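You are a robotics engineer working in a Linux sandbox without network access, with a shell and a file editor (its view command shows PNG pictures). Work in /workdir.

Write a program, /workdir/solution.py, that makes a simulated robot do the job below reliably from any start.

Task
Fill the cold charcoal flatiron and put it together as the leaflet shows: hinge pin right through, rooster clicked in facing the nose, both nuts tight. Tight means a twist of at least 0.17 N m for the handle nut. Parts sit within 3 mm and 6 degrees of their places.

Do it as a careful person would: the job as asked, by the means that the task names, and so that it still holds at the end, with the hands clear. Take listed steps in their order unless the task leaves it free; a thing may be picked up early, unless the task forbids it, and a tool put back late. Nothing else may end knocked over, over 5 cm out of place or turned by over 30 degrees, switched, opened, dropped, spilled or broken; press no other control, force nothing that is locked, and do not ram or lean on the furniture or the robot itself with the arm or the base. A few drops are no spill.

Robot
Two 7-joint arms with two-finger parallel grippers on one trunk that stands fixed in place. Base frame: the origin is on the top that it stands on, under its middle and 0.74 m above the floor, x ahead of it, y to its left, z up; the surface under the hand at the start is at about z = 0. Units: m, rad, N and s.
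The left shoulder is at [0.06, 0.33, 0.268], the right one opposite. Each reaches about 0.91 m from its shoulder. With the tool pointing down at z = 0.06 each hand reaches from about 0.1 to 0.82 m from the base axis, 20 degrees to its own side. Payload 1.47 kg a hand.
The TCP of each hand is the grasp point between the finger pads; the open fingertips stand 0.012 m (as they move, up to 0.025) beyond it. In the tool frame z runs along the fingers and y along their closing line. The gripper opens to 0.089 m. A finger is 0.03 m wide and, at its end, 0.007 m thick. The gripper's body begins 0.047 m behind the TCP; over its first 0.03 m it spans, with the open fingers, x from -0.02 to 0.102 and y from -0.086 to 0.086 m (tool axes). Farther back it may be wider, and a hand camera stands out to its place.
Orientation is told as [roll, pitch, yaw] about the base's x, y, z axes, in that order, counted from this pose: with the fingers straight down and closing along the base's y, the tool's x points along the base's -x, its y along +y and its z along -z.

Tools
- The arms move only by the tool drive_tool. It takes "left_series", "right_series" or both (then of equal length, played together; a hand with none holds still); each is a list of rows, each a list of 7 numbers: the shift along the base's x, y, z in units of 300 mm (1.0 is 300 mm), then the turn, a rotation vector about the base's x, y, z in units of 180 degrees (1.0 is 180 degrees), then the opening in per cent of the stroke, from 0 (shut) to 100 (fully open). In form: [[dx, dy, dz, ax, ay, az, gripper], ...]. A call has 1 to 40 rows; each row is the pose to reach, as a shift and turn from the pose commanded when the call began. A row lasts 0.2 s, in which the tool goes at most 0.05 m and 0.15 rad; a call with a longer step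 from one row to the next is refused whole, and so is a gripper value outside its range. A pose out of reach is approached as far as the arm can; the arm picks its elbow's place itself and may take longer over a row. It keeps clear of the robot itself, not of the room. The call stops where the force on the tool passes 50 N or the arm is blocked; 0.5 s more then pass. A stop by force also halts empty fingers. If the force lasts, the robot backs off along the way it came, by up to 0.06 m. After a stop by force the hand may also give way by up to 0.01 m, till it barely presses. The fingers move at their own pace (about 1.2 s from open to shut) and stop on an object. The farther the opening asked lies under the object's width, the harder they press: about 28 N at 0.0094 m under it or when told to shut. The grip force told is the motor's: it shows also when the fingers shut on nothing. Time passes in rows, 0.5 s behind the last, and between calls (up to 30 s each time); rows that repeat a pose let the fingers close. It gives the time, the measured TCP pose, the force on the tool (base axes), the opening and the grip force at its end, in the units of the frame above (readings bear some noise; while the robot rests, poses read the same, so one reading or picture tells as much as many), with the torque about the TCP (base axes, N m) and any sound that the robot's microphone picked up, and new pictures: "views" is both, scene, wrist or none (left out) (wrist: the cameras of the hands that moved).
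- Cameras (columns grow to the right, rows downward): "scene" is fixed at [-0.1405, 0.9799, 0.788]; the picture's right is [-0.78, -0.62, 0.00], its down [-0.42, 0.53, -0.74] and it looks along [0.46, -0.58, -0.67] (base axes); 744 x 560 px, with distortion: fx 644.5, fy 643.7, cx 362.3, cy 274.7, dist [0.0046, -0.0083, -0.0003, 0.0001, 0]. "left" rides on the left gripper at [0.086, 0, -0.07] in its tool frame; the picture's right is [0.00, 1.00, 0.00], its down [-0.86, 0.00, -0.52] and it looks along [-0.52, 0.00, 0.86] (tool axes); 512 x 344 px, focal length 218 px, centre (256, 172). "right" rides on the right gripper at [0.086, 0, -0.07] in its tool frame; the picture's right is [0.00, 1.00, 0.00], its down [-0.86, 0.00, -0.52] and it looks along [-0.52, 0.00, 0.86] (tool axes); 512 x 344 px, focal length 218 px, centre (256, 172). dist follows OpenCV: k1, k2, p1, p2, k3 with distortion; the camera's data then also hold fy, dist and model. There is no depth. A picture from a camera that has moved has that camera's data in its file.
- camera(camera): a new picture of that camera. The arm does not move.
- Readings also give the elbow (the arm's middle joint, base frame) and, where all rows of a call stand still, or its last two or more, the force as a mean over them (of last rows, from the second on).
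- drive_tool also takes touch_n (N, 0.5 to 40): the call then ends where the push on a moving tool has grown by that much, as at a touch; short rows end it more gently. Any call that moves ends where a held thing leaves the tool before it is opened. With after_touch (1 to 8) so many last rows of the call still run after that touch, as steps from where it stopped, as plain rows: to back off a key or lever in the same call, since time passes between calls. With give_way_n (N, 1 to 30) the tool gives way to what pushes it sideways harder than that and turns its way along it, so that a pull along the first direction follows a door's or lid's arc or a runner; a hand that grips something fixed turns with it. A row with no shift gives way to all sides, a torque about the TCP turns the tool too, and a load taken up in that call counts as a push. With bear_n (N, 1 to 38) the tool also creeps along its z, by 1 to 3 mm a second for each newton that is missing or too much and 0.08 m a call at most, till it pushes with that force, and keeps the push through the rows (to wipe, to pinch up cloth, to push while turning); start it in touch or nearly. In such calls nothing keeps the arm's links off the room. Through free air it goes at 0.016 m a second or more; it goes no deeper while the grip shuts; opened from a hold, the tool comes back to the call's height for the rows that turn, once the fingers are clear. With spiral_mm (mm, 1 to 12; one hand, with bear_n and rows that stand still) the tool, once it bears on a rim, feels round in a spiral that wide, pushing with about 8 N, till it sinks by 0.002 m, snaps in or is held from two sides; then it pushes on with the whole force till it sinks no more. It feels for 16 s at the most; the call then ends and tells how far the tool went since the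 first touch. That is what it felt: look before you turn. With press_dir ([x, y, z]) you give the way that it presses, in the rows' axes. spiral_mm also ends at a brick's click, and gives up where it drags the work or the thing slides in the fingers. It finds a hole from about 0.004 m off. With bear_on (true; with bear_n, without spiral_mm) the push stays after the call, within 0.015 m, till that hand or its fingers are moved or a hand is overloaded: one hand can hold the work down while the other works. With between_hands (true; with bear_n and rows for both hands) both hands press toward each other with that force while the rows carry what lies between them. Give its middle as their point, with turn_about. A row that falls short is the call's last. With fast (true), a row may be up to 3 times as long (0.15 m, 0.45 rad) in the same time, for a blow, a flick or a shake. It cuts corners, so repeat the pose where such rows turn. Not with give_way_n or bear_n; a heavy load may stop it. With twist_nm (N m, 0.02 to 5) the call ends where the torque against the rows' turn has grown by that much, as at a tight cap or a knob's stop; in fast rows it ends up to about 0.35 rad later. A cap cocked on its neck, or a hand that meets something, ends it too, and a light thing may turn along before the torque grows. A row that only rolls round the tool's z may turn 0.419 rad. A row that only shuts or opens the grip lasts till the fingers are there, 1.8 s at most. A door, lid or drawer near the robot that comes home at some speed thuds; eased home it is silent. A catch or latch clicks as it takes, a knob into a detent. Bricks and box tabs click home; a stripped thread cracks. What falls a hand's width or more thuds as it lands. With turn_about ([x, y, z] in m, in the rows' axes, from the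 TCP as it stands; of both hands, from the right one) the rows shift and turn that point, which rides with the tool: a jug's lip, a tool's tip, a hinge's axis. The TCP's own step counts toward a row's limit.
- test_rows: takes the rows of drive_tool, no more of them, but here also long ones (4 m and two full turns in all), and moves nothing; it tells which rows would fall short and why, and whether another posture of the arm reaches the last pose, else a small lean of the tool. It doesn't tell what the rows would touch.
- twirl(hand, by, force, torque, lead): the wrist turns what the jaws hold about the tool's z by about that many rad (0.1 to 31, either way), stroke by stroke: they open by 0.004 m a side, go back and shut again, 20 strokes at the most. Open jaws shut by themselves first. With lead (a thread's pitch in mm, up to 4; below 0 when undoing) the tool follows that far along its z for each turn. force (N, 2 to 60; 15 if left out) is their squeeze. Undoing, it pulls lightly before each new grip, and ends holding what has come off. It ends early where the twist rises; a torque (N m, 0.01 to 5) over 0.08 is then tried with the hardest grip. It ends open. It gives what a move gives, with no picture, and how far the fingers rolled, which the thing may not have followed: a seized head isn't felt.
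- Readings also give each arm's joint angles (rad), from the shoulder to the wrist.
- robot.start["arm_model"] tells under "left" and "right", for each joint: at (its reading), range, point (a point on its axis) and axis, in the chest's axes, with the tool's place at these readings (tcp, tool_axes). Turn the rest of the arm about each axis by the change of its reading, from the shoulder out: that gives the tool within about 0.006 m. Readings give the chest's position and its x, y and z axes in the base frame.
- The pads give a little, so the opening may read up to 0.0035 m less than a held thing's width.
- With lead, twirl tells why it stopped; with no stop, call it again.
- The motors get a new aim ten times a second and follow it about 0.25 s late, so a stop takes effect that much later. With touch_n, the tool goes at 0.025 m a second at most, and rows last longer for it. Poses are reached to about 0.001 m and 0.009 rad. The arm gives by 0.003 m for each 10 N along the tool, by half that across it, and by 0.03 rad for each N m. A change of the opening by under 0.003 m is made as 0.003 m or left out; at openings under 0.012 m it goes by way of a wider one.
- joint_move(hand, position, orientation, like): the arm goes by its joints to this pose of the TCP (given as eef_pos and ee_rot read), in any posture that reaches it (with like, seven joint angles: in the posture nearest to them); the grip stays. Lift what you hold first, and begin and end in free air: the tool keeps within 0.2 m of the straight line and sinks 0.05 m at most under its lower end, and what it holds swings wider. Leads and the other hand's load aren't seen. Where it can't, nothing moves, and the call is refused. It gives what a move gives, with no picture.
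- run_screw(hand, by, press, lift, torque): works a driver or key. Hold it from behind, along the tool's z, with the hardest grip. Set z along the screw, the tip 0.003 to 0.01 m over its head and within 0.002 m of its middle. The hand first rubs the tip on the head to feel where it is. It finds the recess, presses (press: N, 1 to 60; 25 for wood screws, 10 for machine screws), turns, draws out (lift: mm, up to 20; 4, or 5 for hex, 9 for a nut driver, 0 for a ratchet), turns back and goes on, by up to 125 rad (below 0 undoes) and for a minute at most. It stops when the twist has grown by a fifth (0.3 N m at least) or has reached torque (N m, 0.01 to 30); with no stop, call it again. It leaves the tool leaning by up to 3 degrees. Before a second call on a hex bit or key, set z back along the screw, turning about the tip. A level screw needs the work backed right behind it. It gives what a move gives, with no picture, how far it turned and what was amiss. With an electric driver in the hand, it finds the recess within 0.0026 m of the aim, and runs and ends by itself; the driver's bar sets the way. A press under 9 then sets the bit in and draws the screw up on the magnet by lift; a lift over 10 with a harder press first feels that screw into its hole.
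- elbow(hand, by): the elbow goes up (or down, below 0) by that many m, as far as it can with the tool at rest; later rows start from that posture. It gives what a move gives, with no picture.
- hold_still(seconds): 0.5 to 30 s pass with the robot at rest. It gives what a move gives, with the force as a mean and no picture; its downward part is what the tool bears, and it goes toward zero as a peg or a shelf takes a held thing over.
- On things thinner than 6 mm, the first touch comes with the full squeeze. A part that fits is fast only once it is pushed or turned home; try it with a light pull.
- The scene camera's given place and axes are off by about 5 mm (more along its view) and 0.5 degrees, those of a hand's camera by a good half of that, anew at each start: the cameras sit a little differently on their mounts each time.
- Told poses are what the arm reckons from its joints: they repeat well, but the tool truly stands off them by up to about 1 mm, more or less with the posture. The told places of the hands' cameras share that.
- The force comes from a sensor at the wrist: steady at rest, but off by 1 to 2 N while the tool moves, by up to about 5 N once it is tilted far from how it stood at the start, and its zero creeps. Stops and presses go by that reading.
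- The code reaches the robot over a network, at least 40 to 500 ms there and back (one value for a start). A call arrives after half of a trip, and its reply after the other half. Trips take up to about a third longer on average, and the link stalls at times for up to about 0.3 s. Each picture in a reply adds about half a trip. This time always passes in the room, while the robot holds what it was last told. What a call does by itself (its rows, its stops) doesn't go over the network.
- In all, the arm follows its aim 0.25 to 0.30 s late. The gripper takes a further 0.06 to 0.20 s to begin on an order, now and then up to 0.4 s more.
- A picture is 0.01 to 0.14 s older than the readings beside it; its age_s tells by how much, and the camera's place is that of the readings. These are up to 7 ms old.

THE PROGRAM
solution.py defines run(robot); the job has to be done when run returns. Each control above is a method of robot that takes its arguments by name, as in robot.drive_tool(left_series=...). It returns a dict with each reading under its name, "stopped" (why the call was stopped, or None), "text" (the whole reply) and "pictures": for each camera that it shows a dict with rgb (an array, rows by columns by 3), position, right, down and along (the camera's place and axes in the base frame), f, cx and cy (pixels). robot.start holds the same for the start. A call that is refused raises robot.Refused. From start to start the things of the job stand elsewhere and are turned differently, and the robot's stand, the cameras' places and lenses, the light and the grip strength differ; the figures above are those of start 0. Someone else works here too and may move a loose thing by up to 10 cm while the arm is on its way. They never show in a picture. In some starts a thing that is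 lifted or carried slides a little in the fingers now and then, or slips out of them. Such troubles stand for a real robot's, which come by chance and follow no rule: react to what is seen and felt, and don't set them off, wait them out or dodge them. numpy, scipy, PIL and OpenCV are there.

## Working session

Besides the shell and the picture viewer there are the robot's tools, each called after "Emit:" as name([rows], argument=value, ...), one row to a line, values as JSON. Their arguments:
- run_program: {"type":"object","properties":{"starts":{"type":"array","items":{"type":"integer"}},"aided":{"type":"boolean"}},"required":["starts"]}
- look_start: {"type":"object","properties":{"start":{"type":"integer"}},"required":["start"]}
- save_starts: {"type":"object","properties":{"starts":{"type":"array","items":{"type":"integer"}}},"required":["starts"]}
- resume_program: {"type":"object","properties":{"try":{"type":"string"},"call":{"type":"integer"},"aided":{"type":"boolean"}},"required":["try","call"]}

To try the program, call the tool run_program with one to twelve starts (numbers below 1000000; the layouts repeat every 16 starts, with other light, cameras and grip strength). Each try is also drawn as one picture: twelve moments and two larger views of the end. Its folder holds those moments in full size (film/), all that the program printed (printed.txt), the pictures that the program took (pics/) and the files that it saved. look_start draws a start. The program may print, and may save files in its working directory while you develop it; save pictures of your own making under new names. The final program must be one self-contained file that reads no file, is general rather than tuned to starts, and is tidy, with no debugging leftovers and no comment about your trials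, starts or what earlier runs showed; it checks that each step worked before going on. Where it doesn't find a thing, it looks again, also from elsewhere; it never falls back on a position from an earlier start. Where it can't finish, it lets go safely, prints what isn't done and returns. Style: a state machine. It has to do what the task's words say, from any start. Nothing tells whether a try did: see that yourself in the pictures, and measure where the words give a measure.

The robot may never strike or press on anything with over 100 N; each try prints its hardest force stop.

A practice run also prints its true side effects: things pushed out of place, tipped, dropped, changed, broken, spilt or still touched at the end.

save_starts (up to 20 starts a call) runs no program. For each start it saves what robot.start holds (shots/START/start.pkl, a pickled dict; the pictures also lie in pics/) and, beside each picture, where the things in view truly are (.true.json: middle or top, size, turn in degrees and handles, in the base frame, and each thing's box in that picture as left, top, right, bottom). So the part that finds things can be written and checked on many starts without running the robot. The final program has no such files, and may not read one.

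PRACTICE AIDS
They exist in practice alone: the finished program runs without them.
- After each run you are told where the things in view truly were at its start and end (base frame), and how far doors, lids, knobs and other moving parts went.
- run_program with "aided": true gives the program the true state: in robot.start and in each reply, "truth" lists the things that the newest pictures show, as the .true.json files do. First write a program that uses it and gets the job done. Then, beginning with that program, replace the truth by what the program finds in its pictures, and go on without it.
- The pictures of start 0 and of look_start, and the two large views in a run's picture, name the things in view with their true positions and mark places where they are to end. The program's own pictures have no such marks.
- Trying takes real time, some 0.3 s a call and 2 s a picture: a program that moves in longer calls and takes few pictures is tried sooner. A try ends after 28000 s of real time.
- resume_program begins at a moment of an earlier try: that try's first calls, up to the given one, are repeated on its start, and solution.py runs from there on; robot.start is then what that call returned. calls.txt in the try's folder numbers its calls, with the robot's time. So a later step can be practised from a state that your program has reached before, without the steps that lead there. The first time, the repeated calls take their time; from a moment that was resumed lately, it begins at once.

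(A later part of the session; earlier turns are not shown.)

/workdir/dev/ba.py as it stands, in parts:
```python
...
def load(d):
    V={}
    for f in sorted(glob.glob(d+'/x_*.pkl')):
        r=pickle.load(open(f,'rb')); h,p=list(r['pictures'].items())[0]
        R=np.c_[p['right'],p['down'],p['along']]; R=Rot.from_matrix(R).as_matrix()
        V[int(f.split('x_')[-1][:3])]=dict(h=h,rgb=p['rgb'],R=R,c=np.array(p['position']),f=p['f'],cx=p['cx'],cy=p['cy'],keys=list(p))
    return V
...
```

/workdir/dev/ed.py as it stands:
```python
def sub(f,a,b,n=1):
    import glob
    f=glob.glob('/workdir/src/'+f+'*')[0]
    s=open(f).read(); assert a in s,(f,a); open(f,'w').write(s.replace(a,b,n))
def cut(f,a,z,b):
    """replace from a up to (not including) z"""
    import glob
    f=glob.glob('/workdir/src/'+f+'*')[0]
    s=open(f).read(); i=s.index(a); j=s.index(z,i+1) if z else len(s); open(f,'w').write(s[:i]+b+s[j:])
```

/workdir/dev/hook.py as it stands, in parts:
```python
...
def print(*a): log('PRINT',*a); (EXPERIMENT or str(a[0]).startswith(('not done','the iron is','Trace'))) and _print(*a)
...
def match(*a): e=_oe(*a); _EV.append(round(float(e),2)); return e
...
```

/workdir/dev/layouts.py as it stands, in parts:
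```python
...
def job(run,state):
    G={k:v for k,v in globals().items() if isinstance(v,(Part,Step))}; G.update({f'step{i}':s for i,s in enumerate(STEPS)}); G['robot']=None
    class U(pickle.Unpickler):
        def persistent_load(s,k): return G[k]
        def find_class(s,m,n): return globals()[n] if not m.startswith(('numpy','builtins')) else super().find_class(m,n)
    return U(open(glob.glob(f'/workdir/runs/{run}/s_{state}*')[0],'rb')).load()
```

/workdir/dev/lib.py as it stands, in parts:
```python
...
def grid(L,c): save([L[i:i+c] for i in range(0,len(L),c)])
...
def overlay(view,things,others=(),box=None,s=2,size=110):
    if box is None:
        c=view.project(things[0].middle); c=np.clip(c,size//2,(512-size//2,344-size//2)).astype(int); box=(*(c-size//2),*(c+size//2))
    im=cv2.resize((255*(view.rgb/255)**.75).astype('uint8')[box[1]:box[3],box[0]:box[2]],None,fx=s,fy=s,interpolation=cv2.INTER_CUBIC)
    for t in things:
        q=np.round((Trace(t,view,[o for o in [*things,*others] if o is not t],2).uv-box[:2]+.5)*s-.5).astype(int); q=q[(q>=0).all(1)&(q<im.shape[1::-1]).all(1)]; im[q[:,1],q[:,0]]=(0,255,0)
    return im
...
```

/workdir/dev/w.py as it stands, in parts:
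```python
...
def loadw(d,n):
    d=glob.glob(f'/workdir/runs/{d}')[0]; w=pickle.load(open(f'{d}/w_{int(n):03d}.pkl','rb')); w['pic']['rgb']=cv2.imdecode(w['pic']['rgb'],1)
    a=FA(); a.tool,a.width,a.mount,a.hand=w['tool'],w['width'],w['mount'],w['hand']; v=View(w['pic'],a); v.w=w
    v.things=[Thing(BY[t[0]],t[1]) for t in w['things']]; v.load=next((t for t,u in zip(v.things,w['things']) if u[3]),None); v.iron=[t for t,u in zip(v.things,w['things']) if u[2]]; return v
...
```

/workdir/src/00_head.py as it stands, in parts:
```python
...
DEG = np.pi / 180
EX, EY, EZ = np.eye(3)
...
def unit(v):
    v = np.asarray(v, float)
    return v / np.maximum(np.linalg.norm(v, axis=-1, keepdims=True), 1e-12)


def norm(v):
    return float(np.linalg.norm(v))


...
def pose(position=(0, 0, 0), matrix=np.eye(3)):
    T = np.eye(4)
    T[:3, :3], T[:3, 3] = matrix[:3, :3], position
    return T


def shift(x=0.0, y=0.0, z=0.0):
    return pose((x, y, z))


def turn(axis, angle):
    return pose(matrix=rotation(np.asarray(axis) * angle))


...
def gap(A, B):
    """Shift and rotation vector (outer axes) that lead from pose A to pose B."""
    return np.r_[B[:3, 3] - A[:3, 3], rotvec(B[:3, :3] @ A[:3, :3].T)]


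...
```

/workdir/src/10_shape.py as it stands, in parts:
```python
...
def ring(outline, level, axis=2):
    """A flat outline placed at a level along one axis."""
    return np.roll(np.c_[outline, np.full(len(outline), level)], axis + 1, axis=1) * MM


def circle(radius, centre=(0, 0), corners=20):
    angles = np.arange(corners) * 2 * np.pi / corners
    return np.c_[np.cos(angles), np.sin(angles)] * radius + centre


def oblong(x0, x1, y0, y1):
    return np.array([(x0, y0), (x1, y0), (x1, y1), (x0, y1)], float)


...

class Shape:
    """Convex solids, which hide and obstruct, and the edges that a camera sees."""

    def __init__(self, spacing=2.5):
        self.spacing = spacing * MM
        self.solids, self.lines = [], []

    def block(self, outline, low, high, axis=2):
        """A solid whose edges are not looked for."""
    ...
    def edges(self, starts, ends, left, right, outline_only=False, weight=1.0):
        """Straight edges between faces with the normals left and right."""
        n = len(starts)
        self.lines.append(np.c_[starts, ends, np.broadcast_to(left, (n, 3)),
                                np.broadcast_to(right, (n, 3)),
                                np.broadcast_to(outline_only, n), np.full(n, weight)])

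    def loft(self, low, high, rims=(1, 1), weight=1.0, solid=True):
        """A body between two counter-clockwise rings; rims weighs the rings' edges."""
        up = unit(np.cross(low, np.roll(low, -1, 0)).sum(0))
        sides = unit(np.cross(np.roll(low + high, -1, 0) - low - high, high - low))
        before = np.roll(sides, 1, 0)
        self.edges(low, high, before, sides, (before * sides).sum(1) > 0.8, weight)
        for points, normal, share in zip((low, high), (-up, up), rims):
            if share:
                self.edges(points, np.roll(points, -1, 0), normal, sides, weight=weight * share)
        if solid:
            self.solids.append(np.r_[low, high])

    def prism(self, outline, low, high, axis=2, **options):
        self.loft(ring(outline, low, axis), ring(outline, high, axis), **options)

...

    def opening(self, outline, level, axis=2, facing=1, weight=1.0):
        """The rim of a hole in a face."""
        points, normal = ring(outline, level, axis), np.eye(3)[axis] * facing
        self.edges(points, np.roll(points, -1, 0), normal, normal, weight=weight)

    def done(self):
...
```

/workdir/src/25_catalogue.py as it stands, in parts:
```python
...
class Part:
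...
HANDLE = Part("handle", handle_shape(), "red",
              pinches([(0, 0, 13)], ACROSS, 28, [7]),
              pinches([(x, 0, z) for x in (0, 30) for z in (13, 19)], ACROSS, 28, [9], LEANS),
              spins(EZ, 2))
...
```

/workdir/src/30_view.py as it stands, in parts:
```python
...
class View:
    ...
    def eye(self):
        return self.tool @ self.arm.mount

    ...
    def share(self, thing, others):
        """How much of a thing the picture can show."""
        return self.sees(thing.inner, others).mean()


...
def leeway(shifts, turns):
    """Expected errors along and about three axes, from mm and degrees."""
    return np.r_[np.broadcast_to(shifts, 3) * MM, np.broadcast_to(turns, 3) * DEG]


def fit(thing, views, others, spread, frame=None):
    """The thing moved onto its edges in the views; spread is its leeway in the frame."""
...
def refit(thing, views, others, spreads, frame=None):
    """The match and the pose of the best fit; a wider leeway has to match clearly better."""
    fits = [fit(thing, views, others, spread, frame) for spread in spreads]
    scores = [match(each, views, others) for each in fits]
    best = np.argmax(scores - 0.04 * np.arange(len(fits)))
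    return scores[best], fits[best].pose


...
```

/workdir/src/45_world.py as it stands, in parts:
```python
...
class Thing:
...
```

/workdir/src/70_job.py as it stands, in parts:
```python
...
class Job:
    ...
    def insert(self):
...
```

```bash
cd /workdir && grep -n "heat shield" runs/032_start29/log.txt | head -3; dev/L 032_start29 440 700 | grep -v "touch F" | head -120
```

```text
186:525 801s FIND heat shield cpu 59
188:535 816s   v101 inspect heat shield True 0.75 [377.9 238.7  14.6] TRUE d=[-0.1 -0.3 -0.4] yaw 13/13 tilt 0/0
189:535 816s   plan left heat shield  0.0+0.5 open 72,72 lean 0 cpu 0 
444 v87 in_place True [0.53, 0.53] [0 0 0.][ 0 0 0.] TRUE d=[ 0.5 -0.3 0.2] yaw -119/-119 tilt 80/78
444 v87 inspect rooster True 0.53 [441.5 471.7 11.2] TRUE d=[ 0.5 -0.3 0.2] yaw -119/-119 tilt 80/78
444 plan left rooster in its block 1.2+1.5 open 58,58 lean 30 
444 PICK rooster 
450 v88 in_place True [0.57, 0.57] [-0.1 0 0 ][0 0 0.2] TRUE d=[ 0.4 -0.4 0.2] yaw -119/-119 tilt 80/78
452 shut to 0.0367
455 v89 load [0.55, 0.56] [ 0.6 -0.3 0 ][ 0.1 0.1 0 ] w 0.0367 TRUE d=[0.6 0 0.9] yaw -119/-119 tilt 80/79
455 INSERT rooster 
459 v90 load [0.53, 0.54] [ 0.1 0.3 0 ][-0.1 0.1 0.1] w 0.0367 TRUE d=[ 0.4 0 -0.2] yaw -30/-30 tilt 0/1
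459 v90 guide [0.81, 0.81] [0.1 0.1 0 ][ 0 0 -0.] TRUE d=[-0.4 -0.3 -0.5] yaw -90/-90 tilt 0/0
462 v91 load [0.51, 0.54] [ 0 0.1 0 ][-0.1 0.1 0 ] w 0.0367 TRUE d=[ 0.7 0.3 -0.4] yaw -30/-30 tilt 0/2
462 v91 guide [0.78, 0.79] [0.1 0 0 ][ 0 0 -0.] TRUE d=[-0.4 -0.4 -0.5] yaw -90/-90 tilt 0/0
464 IN rooster in its block (0, 0, 27) calls 2 [0.4 0.9 4.3][ 0.1 -0.1 0.2] F [ 0.3 0.3 -0.7]
466 FIND rooster 
477 v93 in_place True [0.51, 0.51] [0 0 0.][ 0 0 -0.] TRUE d=[-0.3 0.2 0.4] yaw -28/-28 tilt 1/0
477 v93 inspect rooster True 0.51 [367.7 420.2 43.4] TRUE d=[-0.3 0.2 0.4] yaw -28/-28 tilt 1/0
477 plan left rooster 0.0+0.5 open 30,30 lean 1 
477 PICK rooster 
483 v94 in_place True [0.56, 0.56] [-0.2 0 0 ][ 0 0 0.3] TRUE d=[-0.6 0.2 0.4] yaw -27/-28 tilt 1/0
485 shut to 0.0079
488 v95 load [0.57, 0.58] [-0.1 0 0 ][0 -0.4 0 ] w 0.0079 TRUE d=[0.5 0 0.1] yaw -27/-27 tilt 1/0
488 INSERT rooster 
492 v96 load [0.6, 0.62] [-0.1 0 0 ][0 -0.4 0 ] w 0.0079 TRUE d=[-0.3 0.4 -0.3] yaw -90/-90 tilt 0/0
492 v96 guide [0.49, 0.6] [ 1.2 0.2 0 ][0 0 0.5] TRUE d=[ 0.5 0.2 -0.7] yaw -90/-90 tilt 0/0
495 v97 load [0.61, 0.61] [-0.1 0 0 ][ 0 -0.1 0 ] w 0.0079 TRUE d=[-0.1 -0.1 0.1] yaw -90/-90 tilt 0/0
495 v97 guide [0.6, 0.61] [0 0.1 0 ][ 0 0 -0.] TRUE d=[ 0.6 0.2 -0.7] yaw -90/-90 tilt 0/0
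505 IN rooster (0, 0, 26) calls 10 [-0.6 0.1 2 ][ 0 0.1 0 ] F [-0.6 3.1 1 ]
505 CLICK rooster 
511 drive_tool heard: snap F [-14.3, 0.7, 27.3] z 0.1114 w 0.0079
525 v99 guide [0.63, 0.63] [-0.5 -0.4 0 ][ 0 0 -0.3] TRUE d=[-0.8 0.7 -0.7] yaw -90/-90 tilt 0/0
525 v99 FITTED rooster [0.56, 0.56, 0.57] [-0.3 0.1 0.1][0 0 0.1] TRUE d=[ 0.1 0.2 -0.1] yaw -90/-89 tilt 0/0
525 FIND heat shield 
535 v101 in_place True [0.75, 0.75] [0 0 0.][0 0 0.] TRUE d=[-0.1 -0.3 -0.4] yaw 13/13 tilt 0/0
535 v101 inspect heat shield True 0.75 [377.9 238.7 14.6] TRUE d=[-0.1 -0.3 -0.4] yaw 13/13 tilt 0/0
535 plan left heat shield 0.0+0.5 open 72,72 lean 0 
535 PICK heat shield 
541 v102 in_place True [0.77, 0.77] [-0.1 0.1 0 ][0 0 0.] TRUE d=[-0.2 -0.2 -0.5] yaw 13/13 tilt 0/0
543 shut to 0.0499
546 v103 load [0.7, 0.71] [-0.2 -0.1 0 ][ 0.1 -0.2 0 ] w 0.0499 TRUE d=[-0.4 0.3 0.3] yaw 14/14 tilt 0/0
546 INSERT heat shield 
551 v104 load [0.69, 0.69] [-0.2 0 0 ][ 0 0 0.] w 0.0499 TRUE d=[-0.4 0.1 0.4] yaw -90/-90 tilt 0/0
551 v104 guide [0.61, 0.61] [0 0.1 0 ][ 0 0 -0.] TRUE d=[-0.8 0.7 -0.7] yaw -90/-90 tilt 0/0
554 v105 load [0.68, 0.68] [-0.1 0 0 ][ 0.1 0 0 ] w 0.0499 TRUE d=[ 0.1 -0.6 0.7] yaw -90/-90 tilt 0/0
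554 v105 guide [0.59, 0.59] [0 0 0.][ 0 0 -0.] TRUE d=[-0.8 0.7 -0.7] yaw -90/-90 tilt 0/0
556 IN heat shield (0, 0, 86) calls 2 [ 0.2 0 49.4][-0.3 0.3 -0.2] F [ 0.1 0 -0.6]
558 v106 load [0.67, 0.67] [ 0.1 0 0 ][0 0 0.] w 0.0499 TRUE d=[-0.7 -0.2 -0.1] yaw -90/-90 tilt 0/1
558 v106 guide [0.63, 0.65] [0 0.1 0 ][ 0 0 -0.] TRUE d=[-0.7 0.8 -0.7] yaw -90/-90 tilt 0/0
561 v107 load [0.64, 0.64] [0 0 0.][ 0 -0.1 0 ] w 0.0499 TRUE d=[ 0.2 -0.3 0.7] yaw -90/-90 tilt 0/0
561 v107 guide [0.63, 0.64] [0 0 0.][ 0 0 -0.] TRUE d=[-0.7 0.8 -0.7] yaw -90/-90 tilt 0/0
564 IN heat shield (0, 0, 51) calls 3 [-0.4 0.9 0.6][-0.3 0.1 -0.2] F [-0.1 -0.1 0.1]
577 v109 guide [0.7, 0.7] [ 0.1 0.3 0 ][ 0 0 0.] TRUE d=[-0.4 0.6 -0.7] yaw -90/-90 tilt 0/0
577 v109 FITTED heat shield [0.77, 0.77, 0.79] [-0.3 0.6 0.2][ 0 0 -0.2] TRUE d=[ 0.2 0.1 -0.5] yaw -90/-90 tilt 0/0
577 FIND handle 
586 v111 in_place True [0.65, 0.65] [ 0.1 0 0 ][ 0 0 -0.] TRUE d=[-0.7 0.1 -1.3] yaw 159/159 tilt 1/0
586 v111 inspect handle True 0.65 [348.3 -67.9 18.7] TRUE d=[-0.7 0.1 -1.3] yaw 159/159 tilt 1/0
586 plan left handle 0.3+0.1 open 50,50 lean 1 
586 PICK handle 
594 v112 in_place True [0.58, 0.58] [ 0.1 0 0 ][ 0.1 0.1 0 ] TRUE d=[-0.6 0.1 -1.4] yaw 159/159 tilt 1/0
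596 shut to 0.0281
599 v113 load [0.53, 0.59] [-1.3 0 1.8][-0.1 -2.6 -0.1] w 0.0281 TRUE d=[-0.9 0.6 -3.4] yaw 159/159 tilt 2/0
599 INSERT handle 
603 v114 load [0.62, 0.65] [ 0.3 0 0 ][0 0.8 0.1] w 0.0281 TRUE d=[-0.3 -1.1 -2.8] yaw -90/-90 tilt 1/2
603 v114 guide [0.8, 0.82] [0 -0.1 0 ][0 0 0.] TRUE d=[-0.5 0.7 -0.7] yaw -90/-90 tilt 0/0
606 v115 load [0.64, 0.67] [ 0.1 0 0 ][0.1 0.2 0 ] w 0.0281 TRUE d=[-0.1 -1.4 -3.3] yaw -90/-90 tilt 0/1
606 v115 guide [0.83, 0.83] [0 0 0.][ 0 0 -0.] TRUE d=[-0.5 0.7 -0.7] yaw -90/-90 tilt 0/0
624 IN handle (0, 0, 40) calls 18 [ 0.2 -0.5 -1.3][-0.1 -0.1 -0.1] F [ 0 -0.4 -0.4]
637 v117 guide [0.7, 0.7] [-0.2 -0.1 0 ][0 0 0.] TRUE d=[-0.5 0.8 -0.7] yaw -90/-90 tilt 0/0
637 v117 FITTED handle [0.62, 0.64, 0.7] [-1.2 -1.6 -3.5][-1.2 -0.2 -0.1] TRUE d=[-0.9 0.3 -3.7] yaw -90/-90 tilt 1/0
637 TROUBLE check the handle sits 4 mm and 1 degrees off its place [0.64, 0.7]
637 PRINT check: the handle sits 4 mm and 1 degrees off its place
638 FIND handle 
648 v119 in_place True [0.6, 0.6] [-0.1 0 0 ][ 0 -0.1 0.4] TRUE d=[ 0.4 0.1 -1.3] yaw -90/-90 tilt 3/0
648 v119 inspect handle True 0.6 [242.4 294.1 144.7] TRUE d=[ 0.4 0.1 -1.3] yaw -90/-90 tilt 3/0
648 plan left handle 0.3+0.1 open 50,50 lean 3 
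648 PICK handle 
654 v120 in_place True [0.66, 0.66] [-0.1 -1.1 -0.1][0 0 0.2] TRUE d=[ 0.3 -1 -1.4] yaw -90/-90 tilt 3/0
656 shut to 0.0281
659 v121 load [0.6, 0.61] [-0.1 -0.1 0 ][0.1 0.1 0.1] w 0.0281 TRUE d=[-0.2 -1.2 -2.1] yaw -90/-90 tilt 3/2
659 INSERT handle 
663 v122 load [0.67, 0.66] [0 0.1 0 ][ 0.1 -0.2 0 ] w 0.0281 TRUE d=[ 0.3 -1.2 -2.5] yaw -90/-90 tilt 0/2
663 v122 guide [0.76, 0.77] [0 -0.1 0 ][0 0 0.] TRUE d=[-0.6 0.9 -0.7] yaw -90/-90 tilt 0/0
666 v123 load [0.65, 0.65] [0 -0.1 0 ][ 0.1 0 0 ] w 0.0281 TRUE d=[-0.1 -1.3 -1.5] yaw -90/-90 tilt 0/2
666 v123 guide [0.83, 0.83] [0 0 0.][ 0 0 -0.] TRUE d=[-0.6 0.9 -0.7] yaw -90/-90 tilt 0/0
673 IN handle (0, 0, 40) calls 7 [ 1.3 0.4 -0.1][0.3 0.1 0.1] F [-0.1 -0.5 0.3]
686 v125 guide [0.7, 0.7] [ 0.2 0.1 0 ][ 0 0 -0.2] TRUE d=[-0.5 0.7 -0.7] yaw -90/-90 tilt 0/0
686 v125 FITTED handle [0.62, 0.63, 0.7] [-0.8 -0.9 -3.5][-1.1 -0.2 0.2] TRUE d=[-1.2 0.7 -3.7] yaw -90/-90 tilt 1/0
686 TROUBLE check the handle sits 4 mm and 1 degrees off its place [0.63, 0.7]
686 PRINT check: the handle sits 4 mm and 1 degrees off its place
687 FIND handle 
697 v127 in_place True [0.67, 0.67] [0 0.4 0 ][-0.1 0 0 ] TRUE d=[-1 2.4 -2.1] yaw -90/-90 tilt 3/0
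697 v127 inspect handle True 0.67 [242 295.4 143.9] TRUE d=[-1 2.4 -2.1] yaw -90/-90 tilt 3/0
697 plan left handle 0.1+0.1 open 50,50 lean 3 
697 PICK handle 
```

```bash
cd /workdir && cat > /tmp/v.py <<'E'
__name__='x'; exec(open('/workdir/dev/w.py').read())
L=[]
for n in (110,112,115,116,117):
    v=loadw('032_start29',n); h=[t for t in v.things if t.part is HANDLE]
    L.append(overlay(v,h[:0] or h,[],None,2,230) if 0 else cv2.resize((255*(v.rgb/255)**.75).astype('uint8')[70:344,106:406],None,fx=2,fy=2,interpolation=cv2.INTER_CUBIC))
grid(L,3)
print([ (t['name'],t['size']) for t in v.w['truth']])
E
python /tmp/v.py
```

```text
[('fire grate', [0.144, 0.08, 0.036]), ('charcoal briquette', [0.028, 0.054, 0.024]), ('charcoal briquette', [0.028, 0.054, 0.024]), ('charcoal briquette', [0.028, 0.054, 0.024]), ('flatiron lid', [0.21, 0.094, 0.103]), ('hinge pin', [0.015, 0.015, 0.06]), ('heat shield', [0.122, 0.05, 0.011]), ('wooden handle', [0.132, 0.028, 0.022]), ('rooster latch', [0.037, 0.018, 0.06]), ('handle nut', [0.025, 0.025, 0.014]), ('handle nut', [0.025, 0.025, 0.014]), ('flatiron body', [0.211, 0.094, 0.081]), ('charcoal flatiron work board', [0.75, 0.28, 0.033]), ('charcoal flatiron leaflet', [0.42, 0.193, 0.265])]
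```

View /tmp/a.png

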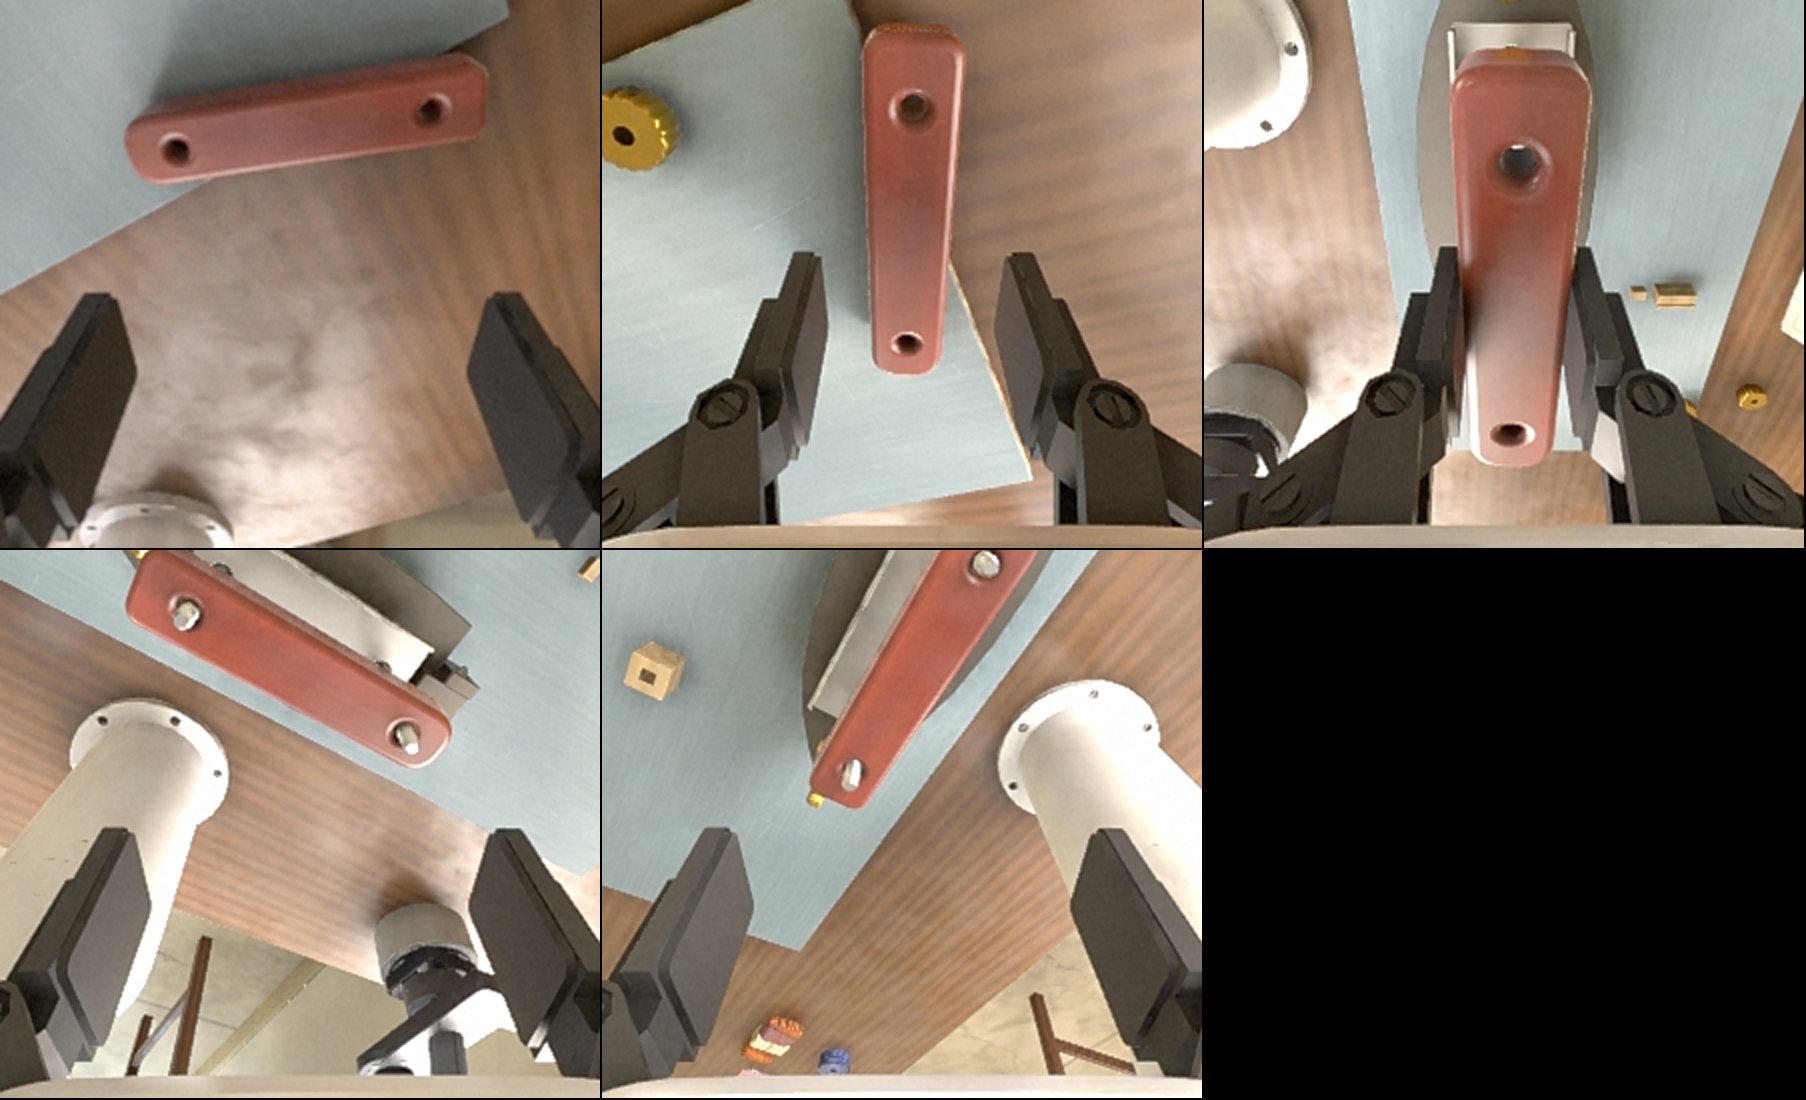

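```bash
cd /workdir && python - <<'E'
import sys; sys.path.insert(0,'dev')
from ed import *
sub('10','''    def opening(self''','''    def rounded(self, rings):
        """A smooth body through a stack of rings; only its outline shows."""
        bands = [side_normals(low, high) for low, high in zip(rings, rings[1:])]
        for points, below, above in zip(rings, [-EZ, *bands], [*bands, EZ]):
            self.edges(points, np.roll(points, -1, 0), below, above, True)
        for low, high, sides in zip(rings, rings[1:], bands):
            self.edges(low, high, np.roll(sides, 1, 0), sides, True)
        self.solids.append(np.vstack(rings))

    def opening(self''')
sub('10','''        sides = unit(np.cross(np.roll(low + high, -1, 0) - low - high, high - low))
''','''        sides = side_normals(low, high)
''')
sub('10','''class Shape:''','''def rounded_oblong(half_length, half_width, radius):
    angles = np.radians([quarter + angle for quarter in (0, 90, 180, 270) for angle in (0, 30, 60, 90)])
    centres = np.repeat([(1, 1), (-1, 1), (-1, -1), (1, -1)], 4, axis=0) * (half_length - radius, half_width - radius)
    return centres + radius * np.c_[np.cos(angles), np.sin(angles)]


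def side_normals(low, high):
    return unit(np.cross(np.roll(low + high, -1, 0) - low - high, high - low))


class Shape:''')
E
cat > /tmp/h.py <<'E'
__name__='x'; exec(open('/workdir/dev/w.py').read())
def hs(r=4,R=8,hr=3.9,hz=19,L=66,W=14,hw=2):
    s=Shape()
    a=np.radians([0,30,60,90])
    prof=[(r-r*np.sin(t),r-r*np.cos(t)) for t in a]; prof+= [(i,22-z) for i,z in prof[::-1]]
    s.rounded([ring(rounded_oblong(L-i,W-i,R-i),z) for i,z in prof])
    for x in (-46,46): s.opening(circle(hr,(x,0)),hz,weight=hw)
    s.done()
    # holes must not be hidden by the solid
    s2=Shape(); s2.prism(oblong(-60,60,-10,10),2,hz-2); s2.done(); s.planes,s.first_planes=s2.planes,s2.first_planes
    return s
D=[]
for d in ('032_start17','032_start29','032_start31'):
    for f in sorted(glob.glob(f'/workdir/runs/{d}/w_*.pkl')):
        n=int(f[-7:-4])
        if n<95 or n>140: continue
        v=loadw(d,n); t=[t for t in v.w['truth'] if t['name']=='wooden handle']
        if t and norm(v.eye[:3,3]-t[0]['centre'])<.2 and t[0]['tilt']<1:
            T=pose(t[0]['centre'])@turn(EZ,t[0]['yaw']*DEG)@shift(z=-.011)
            if v.share(Thing(HANDLE,T),[])>.7: D.append((d,n,v,T))
print(len(D),[(d[-2:],n) for d,n,_,_ in D])
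def sc(**k):
    P=Part('handle',hs(**k),'red'); o=[]
    for d,n,v,T in D:
        th=fit(Thing(P,T),[v],[],leeway((1,1,.1),(.1,.1,.5))); o.append([match(th,[v],[]),*gap(T,th.pose)[:2]*1000])
    o=np.array(o); print(k,o.mean(0).round(3),o.std(0)); return P
for r in (2,3,4,5): sc(r=r,hw=.01)
for R in (6,7,9,10): sc(R=R,hw=.01)
for W in (13.7,14.3): sc(W=W,hw=.01)
for W in (65.5,66.5): sc(L=W,hw=.01)
for hr in (3.4,3.8,4.2,4.6):
  for hz in (18,19,20,21): sc(hr=hr,hz=hz)
E
python /tmp/h.py
```

```text
47 [('17', 116), ('17', 117), ('17', 122), ('17', 123), ('17', 128), ('17', 129), ('17', 130), ('17', 140), ('29', 110), ('29', 111), ('29', 112), ('29', 113), ('29', 116), ('29', 117), ('29', 118), ('29', 119), ('29', 120), ('29', 124), ('29', 125), ('29', 126), ('29', 127), ('29', 128), ('29', 131), ('29', 134), ('29', 136), ('29', 137), ('29', 138), ('31', 112), ('31', 113), ('31', 114), ('31', 115), ('31', 118), ('31', 119), ('31', 120), ('31', 121), ('31', 122), ('31', 123), ('31', 124), ('31', 125), ('31', 127), ('31', 128), ('31', 129), ('31', 130), ('31', 131), ('31', 132), ('31', 133), ('31', 134)]
{'r': 2, 'hw': 0.01} [ 0.6  -0.06 -0.25] [0.08 0.66 0.51]
{'r': 3, 'hw': 0.01} [ 0.68 -0.05 -0.34] [0.06 0.49 0.54]
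{'r': 4, 'hw': 0.01} [ 0.73 -0.07 -0.36] [0.05 0.47 0.58]
{'r': 5, 'hw': 0.01} [ 0.74 -0.06 -0.33] [0.06 0.49 0.65]
{'R': 6, 'hw': 0.01} [ 0.71 -0.09 -0.27] [0.05 0.45 0.4 ]
{'R': 7, 'hw': 0.01} [ 0.73 -0.09 -0.33] [0.05 0.46 0.5 ]
{'R': 9, 'hw': 0.01} [ 0.74 -0.07 -0.38] [0.06 0.48 0.65]
{'R': 10, 'hw': 0.01} [ 0.73 -0.03 -0.37] [0.06 0.45 0.64]
{'W': 13.7, 'hw': 0.01} [ 0.73 -0.02 -0.35] [0.06 0.49 0.6 ]
{'W': 14.3, 'hw': 0.01} [ 0.67 -0.12 -0.35] [0.06 0.46 0.55]
{'L': 65.5, 'hw': 0.01} [ 0.74 -0.14 -0.31] [0.05 0.61 0.74]
{'L': 66.5, 'hw': 0.01} [ 0.71 -0.09 -0.22] [0.06 0.5  0.63]
{'hr': 3.4, 'hz': 18} [ 0.64 -0.06 -0.35] [0.06 0.46 0.58]
{'hr': 3.4, 'hz': 19} [ 0.65 -0.06 -0.34] [0.05 0.46 0.59]
{'hr': 3.4, 'hz': 20} [ 0.65 -0.06 -0.34] [0.05 0.46 0.57]
{'hr': 3.4, 'hz': 21} [ 0.65 -0.07 -0.38] [0.05 0.46 0.59]
{'hr': 3.8, 'hz': 18} [ 0.63 -0.1  -0.33] [0.06 0.46 0.62]
{'hr': 3.8, 'hz': 19} [ 0.65 -0.09 -0.29] [0.06 0.45 0.62]
{'hr': 3.8, 'hz': 20} [ 0.66 -0.07 -0.32] [0.05 0.45 0.57]
{'hr': 3.8, 'hz': 21} [ 0.66 -0.04 -0.32] [0.05 0.45 0.61]
{'hr': 4.2, 'hz': 18} [ 0.62 -0.12 -0.27] [0.06 0.5  0.7 ]
{'hr': 4.2, 'hz': 19} [ 0.64 -0.1  -0.23] [0.06 0.47 0.64]
{'hr': 4.2, 'hz': 20} [ 0.66 -0.09 -0.33] [0.05 0.46 0.58]
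{'hr': 4.2, 'hz': 21} [ 0.66 -0.06 -0.35] [0.05 0.45 0.58]
{'hr': 4.6, 'hz': 18} [ 0.6  -0.12 -0.24] [0.05 0.53 0.73]
{'hr': 4.6, 'hz': 19} [ 0.62 -0.1  -0.27] [0.06 0.5  0.72]
{'hr': 4.6, 'hz': 20} [ 0.64 -0.1  -0.34] [0.05 0.48 0.61]
{'hr': 4.6, 'hz': 21} [ 0.65 -0.07 -0.37] [0.05 0.47 0.57]
```

```bash
cd /workdir && python - <<'E'
s=open('/tmp/h.py').read()
s=s[:s.index('D=[]')]+'''
D=[];F=[]
for d in ('032_start17','032_start29','032_start31'):
    for f in sorted(glob.glob(f'/workdir/runs/{d}/w_*.pkl')):
        n=int(f[-7:-4])
        if n<95 or n>140: continue
        v=loadw(d,n); t=[t for t in v.w['truth'] if t['name']=='wooden handle']
        if t and v.load and v.load.part is HANDLE: D.append((d,n,v,t[0]))
def sc(**k):
    P=Part('handle',hs(**k),'red'); o=[]
    for d,n,v,t in D:
        e,T=refit(Thing(P,v.load.pose),[v],[],[leeway((4,.5,4),(.6,6,.4))],v.tool@shift(z=.015))
        o.append([e,*((Thing(P,T).middle-t['centre'])@v.tool[:3,:3])*1000,np.degrees(np.arccos(T[2,2]))-t['tilt']])
    o=np.array(o); print(k,len(o),o.mean(0).round(3),o.std(0)); 
    o=[]
    for d,a in (('29',116),('29',124),('31',118),('29',110),('31',112)):
        V=[loadw('032_start'+d,a+i) for i in (0,1)]; t=[t for t in V[0].w['truth'] if t['name']=='wooden handle'][0]
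        T=pose(t['centre'])@turn(EZ,t['yaw']*DEG)@shift(z=-.011); e,U=refit(Thing(P,T),V,[],[leeway(5,8)]); o.append([e,*gap(T,U)[:3]*1000])
    o=np.array(o); print('    pairs',o.mean(0),o.std(0))
for r in (3.5,4,4.5,5): sc(r=r,R=9,hw=.01)
sc(r=4,R=9,W=13.85,L=65.85,hw=.01)
sc(r=4.5,R=9,W=13.85,L=65.85,hw=.01)
sc(r=4,R=9,hr=3.7,hz=20.5)
sc(r=4.5,R=9,hr=3.7,hz=20.5,hw=1)
'''
open('/tmp/h2.py','w').write(s)
E
python /tmp/h2.py; dev/L 032_start29 495 512;  dev/L 032_start29 606 624; dev/L 032_start17 590 720
```

```text
{'r': 3.5, 'R': 9, 'hw': 0.01} 22 [ 0.68 -0.14 -0.    0.54  0.09] [0.04 1.42 0.3  1.4  1.05]
    pairs [ 0.75 -0.07  0.05 -0.17] [0.03 0.58 0.5  0.86]
{'r': 4, 'R': 9, 'hw': 0.01} 22 [ 0.69 -0.36 -0.01  0.33  0.17] [0.03 1.35 0.3  0.7  0.92]
    pairs [0.75 0.03 0.09 0.12] [0.03 0.41 0.49 0.69]
{'r': 4.5, 'R': 9, 'hw': 0.01} 22 [ 0.69 -0.16 -0.   -0.05  0.11] [0.03 1.6  0.29 0.77 0.91]
    pairs [0.75 0.3  0.2  0.62] [0.03 0.56 0.48 0.51]
{'r': 5, 'R': 9, 'hw': 0.01} 22 [ 0.71 -0.15  0.   -0.21  0.26] [0.02 1.46 0.28 1.06 0.87]
    pairs [0.75 0.52 0.24 1.01] [0.02 0.6  0.49 0.45]
{'r': 4, 'R': 9, 'W': 13.85, 'L': 65.85, 'hw': 0.01} 22 [ 0.69  0.16 -0.02 -0.34  0.3 ] [0.03 1.45 0.28 0.68 0.86]
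    pairs [0.76 0.4  0.17 0.75] [0.03 0.6  0.47 0.5 ]
{'r': 4.5, 'R': 9, 'W': 13.85, 'L': 65.85, 'hw': 0.01} 22 [ 0.7   0.24 -0.03 -0.51  0.44] [0.02 1.45 0.27 1.04 0.88]
    pairs [0.75 0.63 0.25 1.09] [0.02 0.6  0.53 0.46]
{'r': 4, 'R': 9, 'hr': 3.7, 'hz': 20.5} 22 [ 0.62  0.01 -0.    0.15 -0.  ] [0.04 1.02 0.29 0.7  0.85]
    pairs [ 0.68 -0.08  0.17 -0.  ] [0.05 0.3  0.44 0.53]
{'r': 4.5, 'R': 9, 'hr': 3.7, 'hz': 20.5, 'hw': 1} 22 [ 0.65 -0.07 -0.02  0.09  0.26] [0.03 1.18 0.28 1.08 1.07]
    pairs [0.71 0.23 0.2  0.66] [0.03 0.47 0.41 0.57]
495 v97 load [0.61, 0.61] [-0.1 0 0 ][ 0 -0.1 0 ] w 0.0079 TRUE d=[-0.1 -0.1 0.1] yaw -90/-90 tilt 0/0
495 v97 guide [0.6, 0.61] [0 0.1 0 ][ 0 0 -0.] TRUE d=[ 0.6 0.2 -0.7] yaw -90/-90 tilt 0/0
497 touch F [0.3, 1.2, -0.2] z 0.1227 w 0.0079
501 touch F [1.0, 0.6, -1.2] z 0.1185 w 0.0079
505 IN rooster (0, 0, 26) calls 10 [-0.6 0.1 2 ][ 0 0.1 0 ] F [-0.6 3.1 1 ]
505 CLICK rooster 
511 drive_tool heard: snap F [-14.3, 0.7, 27.3] z 0.1114 w 0.0079
606 v115 load [0.64, 0.67] [ 0.1 0 0 ][0.1 0.2 0 ] w 0.0281 TRUE d=[-0.1 -1.4 -3.3] yaw -90/-90 tilt 0/1
606 v115 guide [0.83, 0.83] [0 0 0.][ 0 0 -0.] TRUE d=[-0.5 0.7 -0.7] yaw -90/-90 tilt 0/0
608 touch F [-0.2, -0.3, -0.5] z 0.1957 w 0.0281
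612 touch F [-0.5, 0.1, 0.3] z 0.1982 w 0.0281
616 touch F [-0.7, -0.7, 0.4] z 0.1981 w 0.0281
620 touch F [0.0, -1.2, 0.1] z 0.1984 w 0.0281
624 IN handle (0, 0, 40) calls 18 [ 0.2 -0.5 -1.3][-0.1 -0.1 -0.1] F [ 0 -0.4 -0.4]
592 touch F [-0.2, -0.2, 0.9] z 0.1643 w 0.0281
593 IN handle (0, 0, 40) calls 15 [-0.6 0.6 -1.2][-0.1 0 -0.2] F [-0.1 -0.1 1 ]
606 v117 guide [0.64, 0.64] [ 0.1 0 0 ][ 0 0 -0.] TRUE d=[-0.3 0.6 -0.6] yaw -91/-90 tilt 0/0
606 v117 FITTED handle [0.63, 0.66, 0.71] [ 0.5 0.1 -0.4][-0.1 0.1 0.3] TRUE d=[-0.3 -0.7 -0.5] yaw -90/90 tilt 0/0
606 FIND front nut 
615 v119 in_place True [0.55, 0.55] [0 0 0.][0 0 -0.] TRUE d=[-0.4 -0.3 0 ] yaw -1/-156 tilt 0/0
615 v119 inspect nut True 0.55 [487.6 -24.3 7 ] TRUE d=[-0.4 -0.3 0 ] yaw -1/-156 tilt 0/0
615 plan left front nut 0.5+0.0 open 47,47 lean 0 
615 PICK front nut 
623 v120 in_place True [0.6, 0.6] [ 0.2 -0.2 0 ][ 0 0 0.] TRUE d=[-0.2 -0.6 0 ] yaw -16/-156 tilt 0/0
625 shut to 0.0244
628 v121 load [0.54, 0.55] [-0.3 0.1 0 ][0 0 0.] w 0.0244 TRUE d=[-0.2 -0.6 -0.4] yaw -16/-156 tilt 0/0
628 INSERT front nut 
633 v122 load [0.48, 0.54] [ 0.5 0 0.2][0 3.3 0 ] w 0.0244 TRUE d=[ 0.2 -0.4 -0.7] yaw -90/130 tilt 3/0
633 v122 guide [0.56, 0.58] [ 0 0 -0.][0 0 0.] TRUE d=[-0.3 0.6 -0.6] yaw -91/-90 tilt 0/0
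636 v123 load [0.49, 0.49] [ 0 0 -0.][0 0 0.] w 0.0244 TRUE d=[-0.2 0 -0.1] yaw -91/129 tilt 0/4
636 v123 guide [0.53, 0.55] [ 0 0 -0.][0 0 0.] TRUE d=[-0.3 0.6 -0.6] yaw -91/-90 tilt 0/0
638 touch F [0.2, -0.1, 0.7] z 0.1908 w 0.024
639 IN front nut (0, 0, 24) calls 3 [ 0.2 0 6 ][-0.1 0 -0.2] F [ 0.3 -0.2 0.7]
639 TIGHTEN front nut 
640 twirl stopped: the arm was blocked (hand on something outside); the commanded pose is now the measured one; fingers rolled: 14.539 F [0.0, 0.1, 0.4] z 0.1887 w 0.0232
641 twirl fingers rolled: 10.315 F [0.3, -0.1, 0.2] z 0.1873 w 0.0355
642 twirl fingers rolled: 0.0; stopped: the arm has no room for the strokes F [-0.2, -0.4, 0.3] z 0.1873 w 0.0248
643 twirl fingers rolled: 0.0; stopped: the arm has no room for the strokes F [0.0, -0.2, 0.3] z 0.1873 w 0.0248
644 twirl fingers rolled: 0.0; stopped: the arm has no room for the strokes F [-0.1, -0.3, 0.3] z 0.1873 w 0.0248
644 TROUBLE tighten the nut does not get tight [0.53, 0.55]
644 PRINT tighten: the nut does not get tight
645 FIND front nut 
656 v125 in_place True [0.61, 0.61] [0 0 -0.][0 0 -0.] TRUE d=[-0.3 -0.2 0 ] yaw 2/58 tilt 0/0
656 v125 inspect nut True 0.62 [539.7 47.8 7 ] TRUE d=[-0.3 -0.2 0 ] yaw 2/58 tilt 0/0
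656 plan left None 0.7+0.3 open 47,47 lean 15 [332.4 59.1 9 ]
656 PICK front nut 
662 v126 in_place True [0.64, 0.63] [-0.1 -0.1 0 ][ 0 0 -0.] TRUE d=[-0.4 -0.3 0 ] yaw 137/58 tilt 0/0
664 shut to 0.0244
667 v127 load [0.62, 0.63] [-0.4 0 0 ][0 0 0.] w 0.0244 TRUE d=[-1.1 0.3 -0.2] yaw 137/58 tilt 0/0
667 LAY_DOWN front nut 
670 touch F [0.0, -0.1, 0.8] z 0.0397 w 0.0244
673 FIND front nut 
681 v129 in_place True [0.49, 0.49] [-0.1 0 -0.1][0 0 0.] TRUE d=[0.1 0.2 0.6] yaw -91/168 tilt 1/0
681 v129 inspect nut True 0.49 [242.1 340.2 166.6] TRUE d=[0.1 0.2 0.6] yaw -91/168 tilt 1/0
681 plan left front nut 0.0+0.0 open 47,47 lean 1 
681 PICK front nut 
686 v130 in_place True [0.53, 0.52] [-0.1 -0.1 0 ][0 0 0.] TRUE d=[0.1 0.1 0.6] yaw -61/168 tilt 1/0
688 shut to 0.0232
689 drive_tool heard: pop F [0.7, -8.7, -15.2] z 0.2106 w 0.0236
691 v131 load [0.39, 0.44] [ 0.1 0 2.5][ 0.1 -0.7 0 ] w 0.0236 TRUE d=[ 0.3 -0.9 0.2] yaw -61/172 tilt 2/9
691 INSERT front nut 
695 v132 load [0.21, 0.38] [-0.7 0.1 3.6][ 0 -6.5 0 ] w 0.0236 TRUE d=[-1 -0.4 -0.5] yaw -91/143 tilt 6/14
695 v132 guide [0.09, 0.35] [-5 -3.4 0 ][0 0 -1.8] TRUE d=[ -0.7 -5.3 -23.6] yaw -92/-90 tilt 0/14
698 v133 load [0.37, 0.46] [-2.8 0.1 2.4][ 0 -5.3 0 ] w 0.0232 TRUE d=[-1.8 0.8 -2.9] yaw -92/141 tilt 5/10
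698 v133 guide [0.16, 0.33] [-8.9 1.2 0 ][0 0 0.7] TRUE d=[ -0.1 -0.5 -17.6] yaw -92/-91 tilt 0/10
699 touch F [-0.1, -1.0, -6.9] z 0.2142 w 0.0232
702 v134 load [0.46, 0.48] [ 0.4 0 0 ][ 0 0 -0.] w 0.0232 TRUE d=[-1.5 1.5 -2.6] yaw -92/141 tilt 4/10
702 v134 guide [0.26, 0.4] [-9.8 -0.3 0 ][0 0 -0.4] TRUE d=[ -0.2 9.3 -14.6] yaw -92/-90 tilt 0/10
703 touch F [-0.2, -1.9, -7.6] z 0.2125 w 0.0232
706 v135 load [0.41, 0.46] [-1.9 0.1 1.3][0 -3.5 0 ] w 0.0232 TRUE d=[-1.5 1.5 -3.6] yaw -92/141 tilt 6/9
706 v135 guide [0.37, 0.36] [ 0 0 -0.][0 0 -0.] TRUE d=[ -0.2 8.3 -14.6] yaw -92/-90 tilt 0/9
707 touch F [-0.4, -1.0, -6.1] z 0.2118 w 0.0232
713 IN front nut (0, 0, 24) calls 5 [ 0.7 -0.2 7.1][-0.1 -0.5 -0.3] F [-0.8 -5.4 -7.8]
713 TIGHTEN front nut 
714 twirl fingers rolled: 0.698; stopped: the grip shut on nothing F [-0.2, -0.1, 0.6] z 0.1988 w 0.0
715 twirl fingers rolled: 0.0; stopped: the jaws are shut, and hold nothing F [-0.1, -0.1, 0.5] z 0.1989 w 0.0
716 twirl fingers rolled: 0.0; stopped: the jaws are shut, and hold nothing F [0.0, -0.3, 0.5] z 0.1989 w 0.0
717 twirl fingers rolled: 0.0; stopped: the jaws are shut, and hold nothing F [-0.1, -0.2, 0.5] z 0.1989 w 0.0
718 twirl fingers rolled: 0.0; stopped: the jaws are shut, and hold nothing F [0.0, -0.1, 0.5] z 0.1989 w 0.0
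718 TROUBLE tighten the nut does not get tight [0.37, 0.36]
718 PRINT tighten: the nut does not get tight
719 FIND front nut 
```

```bash
cd /workdir && sed -n 636,648p runs/032_start17/calls.txt | cut -c1-400; ls runs/032_start17 | grep -v "^w_\|^s_"; ls runs/032_start17/film; grep -l twirl runs/*/calls.txt; grep -h -i "twirl" runs/0[01]*/printed.txt | head -20 | cut -c1-300; python - <<'E'
exec(open('/workdir/dev/layouts.py').read())
for s in ('639_tighten','644_rec'):
    j=job('032_start17',s); a=j.ways.arms[0]; print(a.posture,a.tool, a.kinematics.low,a.kinematics.high); print(a.reply['text'])
E
```

```text
636 951.4 s camera
637 952.3 s drive_tool
638 955.9 s drive_tool
639 957.5 s hold_still
640 1011.2 s twirl
641 1077.1 s twirl
642 1079.8 s twirl
643 1081.9 s twirl
644 1084.0 s twirl
645 1086.0 s drive_tool
646 1087.2 s drive_tool
647 1094.0 s joint_move
648 1095.8 s drive_tool
calls.txt
film
film.png
log.txt
pics
printed.txt
solution.py
00_0s.png
01_50s.png
02_98s.png
03_173s.png
04_284s.png
05_443s.png
06_672s.png
07_872s.png
08_1135s.png
09_1340s.png
10_1650s.png
11_1992s.png
runs/018_start2/calls.txt
runs/032_start17/calls.txt
[ 0.48 -1.17 -0.37  2.9  -0.38  1.44 -0.67] [[ 0.49 -0.87 -0.03  0.24]
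 [-0.87 -0.49  0.05  0.34]
 [-0.06 -0.   -1.    0.19]
 [ 0.    0.    0.    1.  ]] [-3.05 -2.02 -3.05 -0.05 -3.05 -1.66 -3.05] [3.05 2.06 3.05 3.16 3.05 3.11 3.05]
time: 957.5
left_eef_pos: [0.244, 0.337, 0.1908]
left_ee_rot: [0.0, -0.056, 2.081]
left_force: [0.3, -0.2, 0.7]
left_mean force: [0.32, -0.11, 0.68]
left_ft_torque: [0.01, 0.07, 0.01]
left_grip_width: 0.024
left_grip_force: 27.8
left_joint angles: [0.478, -1.166, -0.374, 2.896, -0.382, 1.44, -0.668]
left_elbow: [-0.1529, 0.462, 0.4281]
right_eef_pos: [0.4005, -0.3303, 0.3096]
right_ee_rot: [0.002, 0.003, -3.138]
right_force: [0.1, 0.3, 0.5]
right_mean force: [0.24, 0.16, 0.45]
right_ft_torque: [-0.03, 0.02, 0.02]
right_grip_width: 0.0888
right_grip_force: 0.0
right_joint angles: [0.082, -0.478, -0.066, 2.26, -0.031, 1.354, 0.026]
right_elbow: [-0.028, -0.3409, 0.5519]
chest position: [0.0, -0.0001, 0.2681]
chest axes: [[1.0, 0.0, 0.0], [0.0, 1.0, 0.0], [0.0, 0.0, 1.0]]
[ 1.43 -1.87 -0.75  2.8  -0.86  2.15 -2.85] [[-0.64  0.77 -0.01  0.24]
 [ 0.77  0.64  0.04  0.34]
 [ 0.04  0.01 -1.    0.19]
 [ 0.    0.    0.    1.  ]] [-3.05 -2.02 -3.05 -0.05 -3.05 -1.66 -3.05] [3.05 2.06 3.05 3.16 3.05 3.11 3.05]
time: 1084.0
left_eef_pos: [0.2422, 0.34, 0.1873]
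left_ee_rot: [0.014, 0.037, -0.876]
left_force: [-0.1, -0.3, 0.3]
left_mean force: [-0.06, -0.28, 0.29]
left_ft_torque: [0.01, 0.04, 0.02]
left_grip_width: 0.0248
left_grip_force: 27.6
left_joint angles: [1.431, -1.873, -0.75, 2.803, -0.864, 2.149, -2.855]
left_elbow: [0.0549, 0.6231, 0.2179]
right_eef_pos: [0.4005, -0.3303, 0.3096]
right_ee_rot: [0.002, 0.003, -3.138]
right_force: [0.0, 0.3, 0.5]
right_mean force: [0.14, 0.14, 0.41]
right_ft_torque: [-0.03, 0.0, 0.02]
right_grip_width: 0.0888
right_grip_force: 0.1
right_joint angles: [0.082, -0.478, -0.065, 2.26, -0.031, 1.354, 0.026]
right_elbow: [-0.028, -0.3409, 0.5519]
chest position: [0.0, -0.0001, 0.2681]
chest axes: [[1.0, 0.0, 0.0], [0.0, 1.0, 0.0], [0.0, 0.0, 1.0]]
stops so far: 1
fingers rolled: 0.0
strokes: 0
stopped: the arm has no room for the strokes
```

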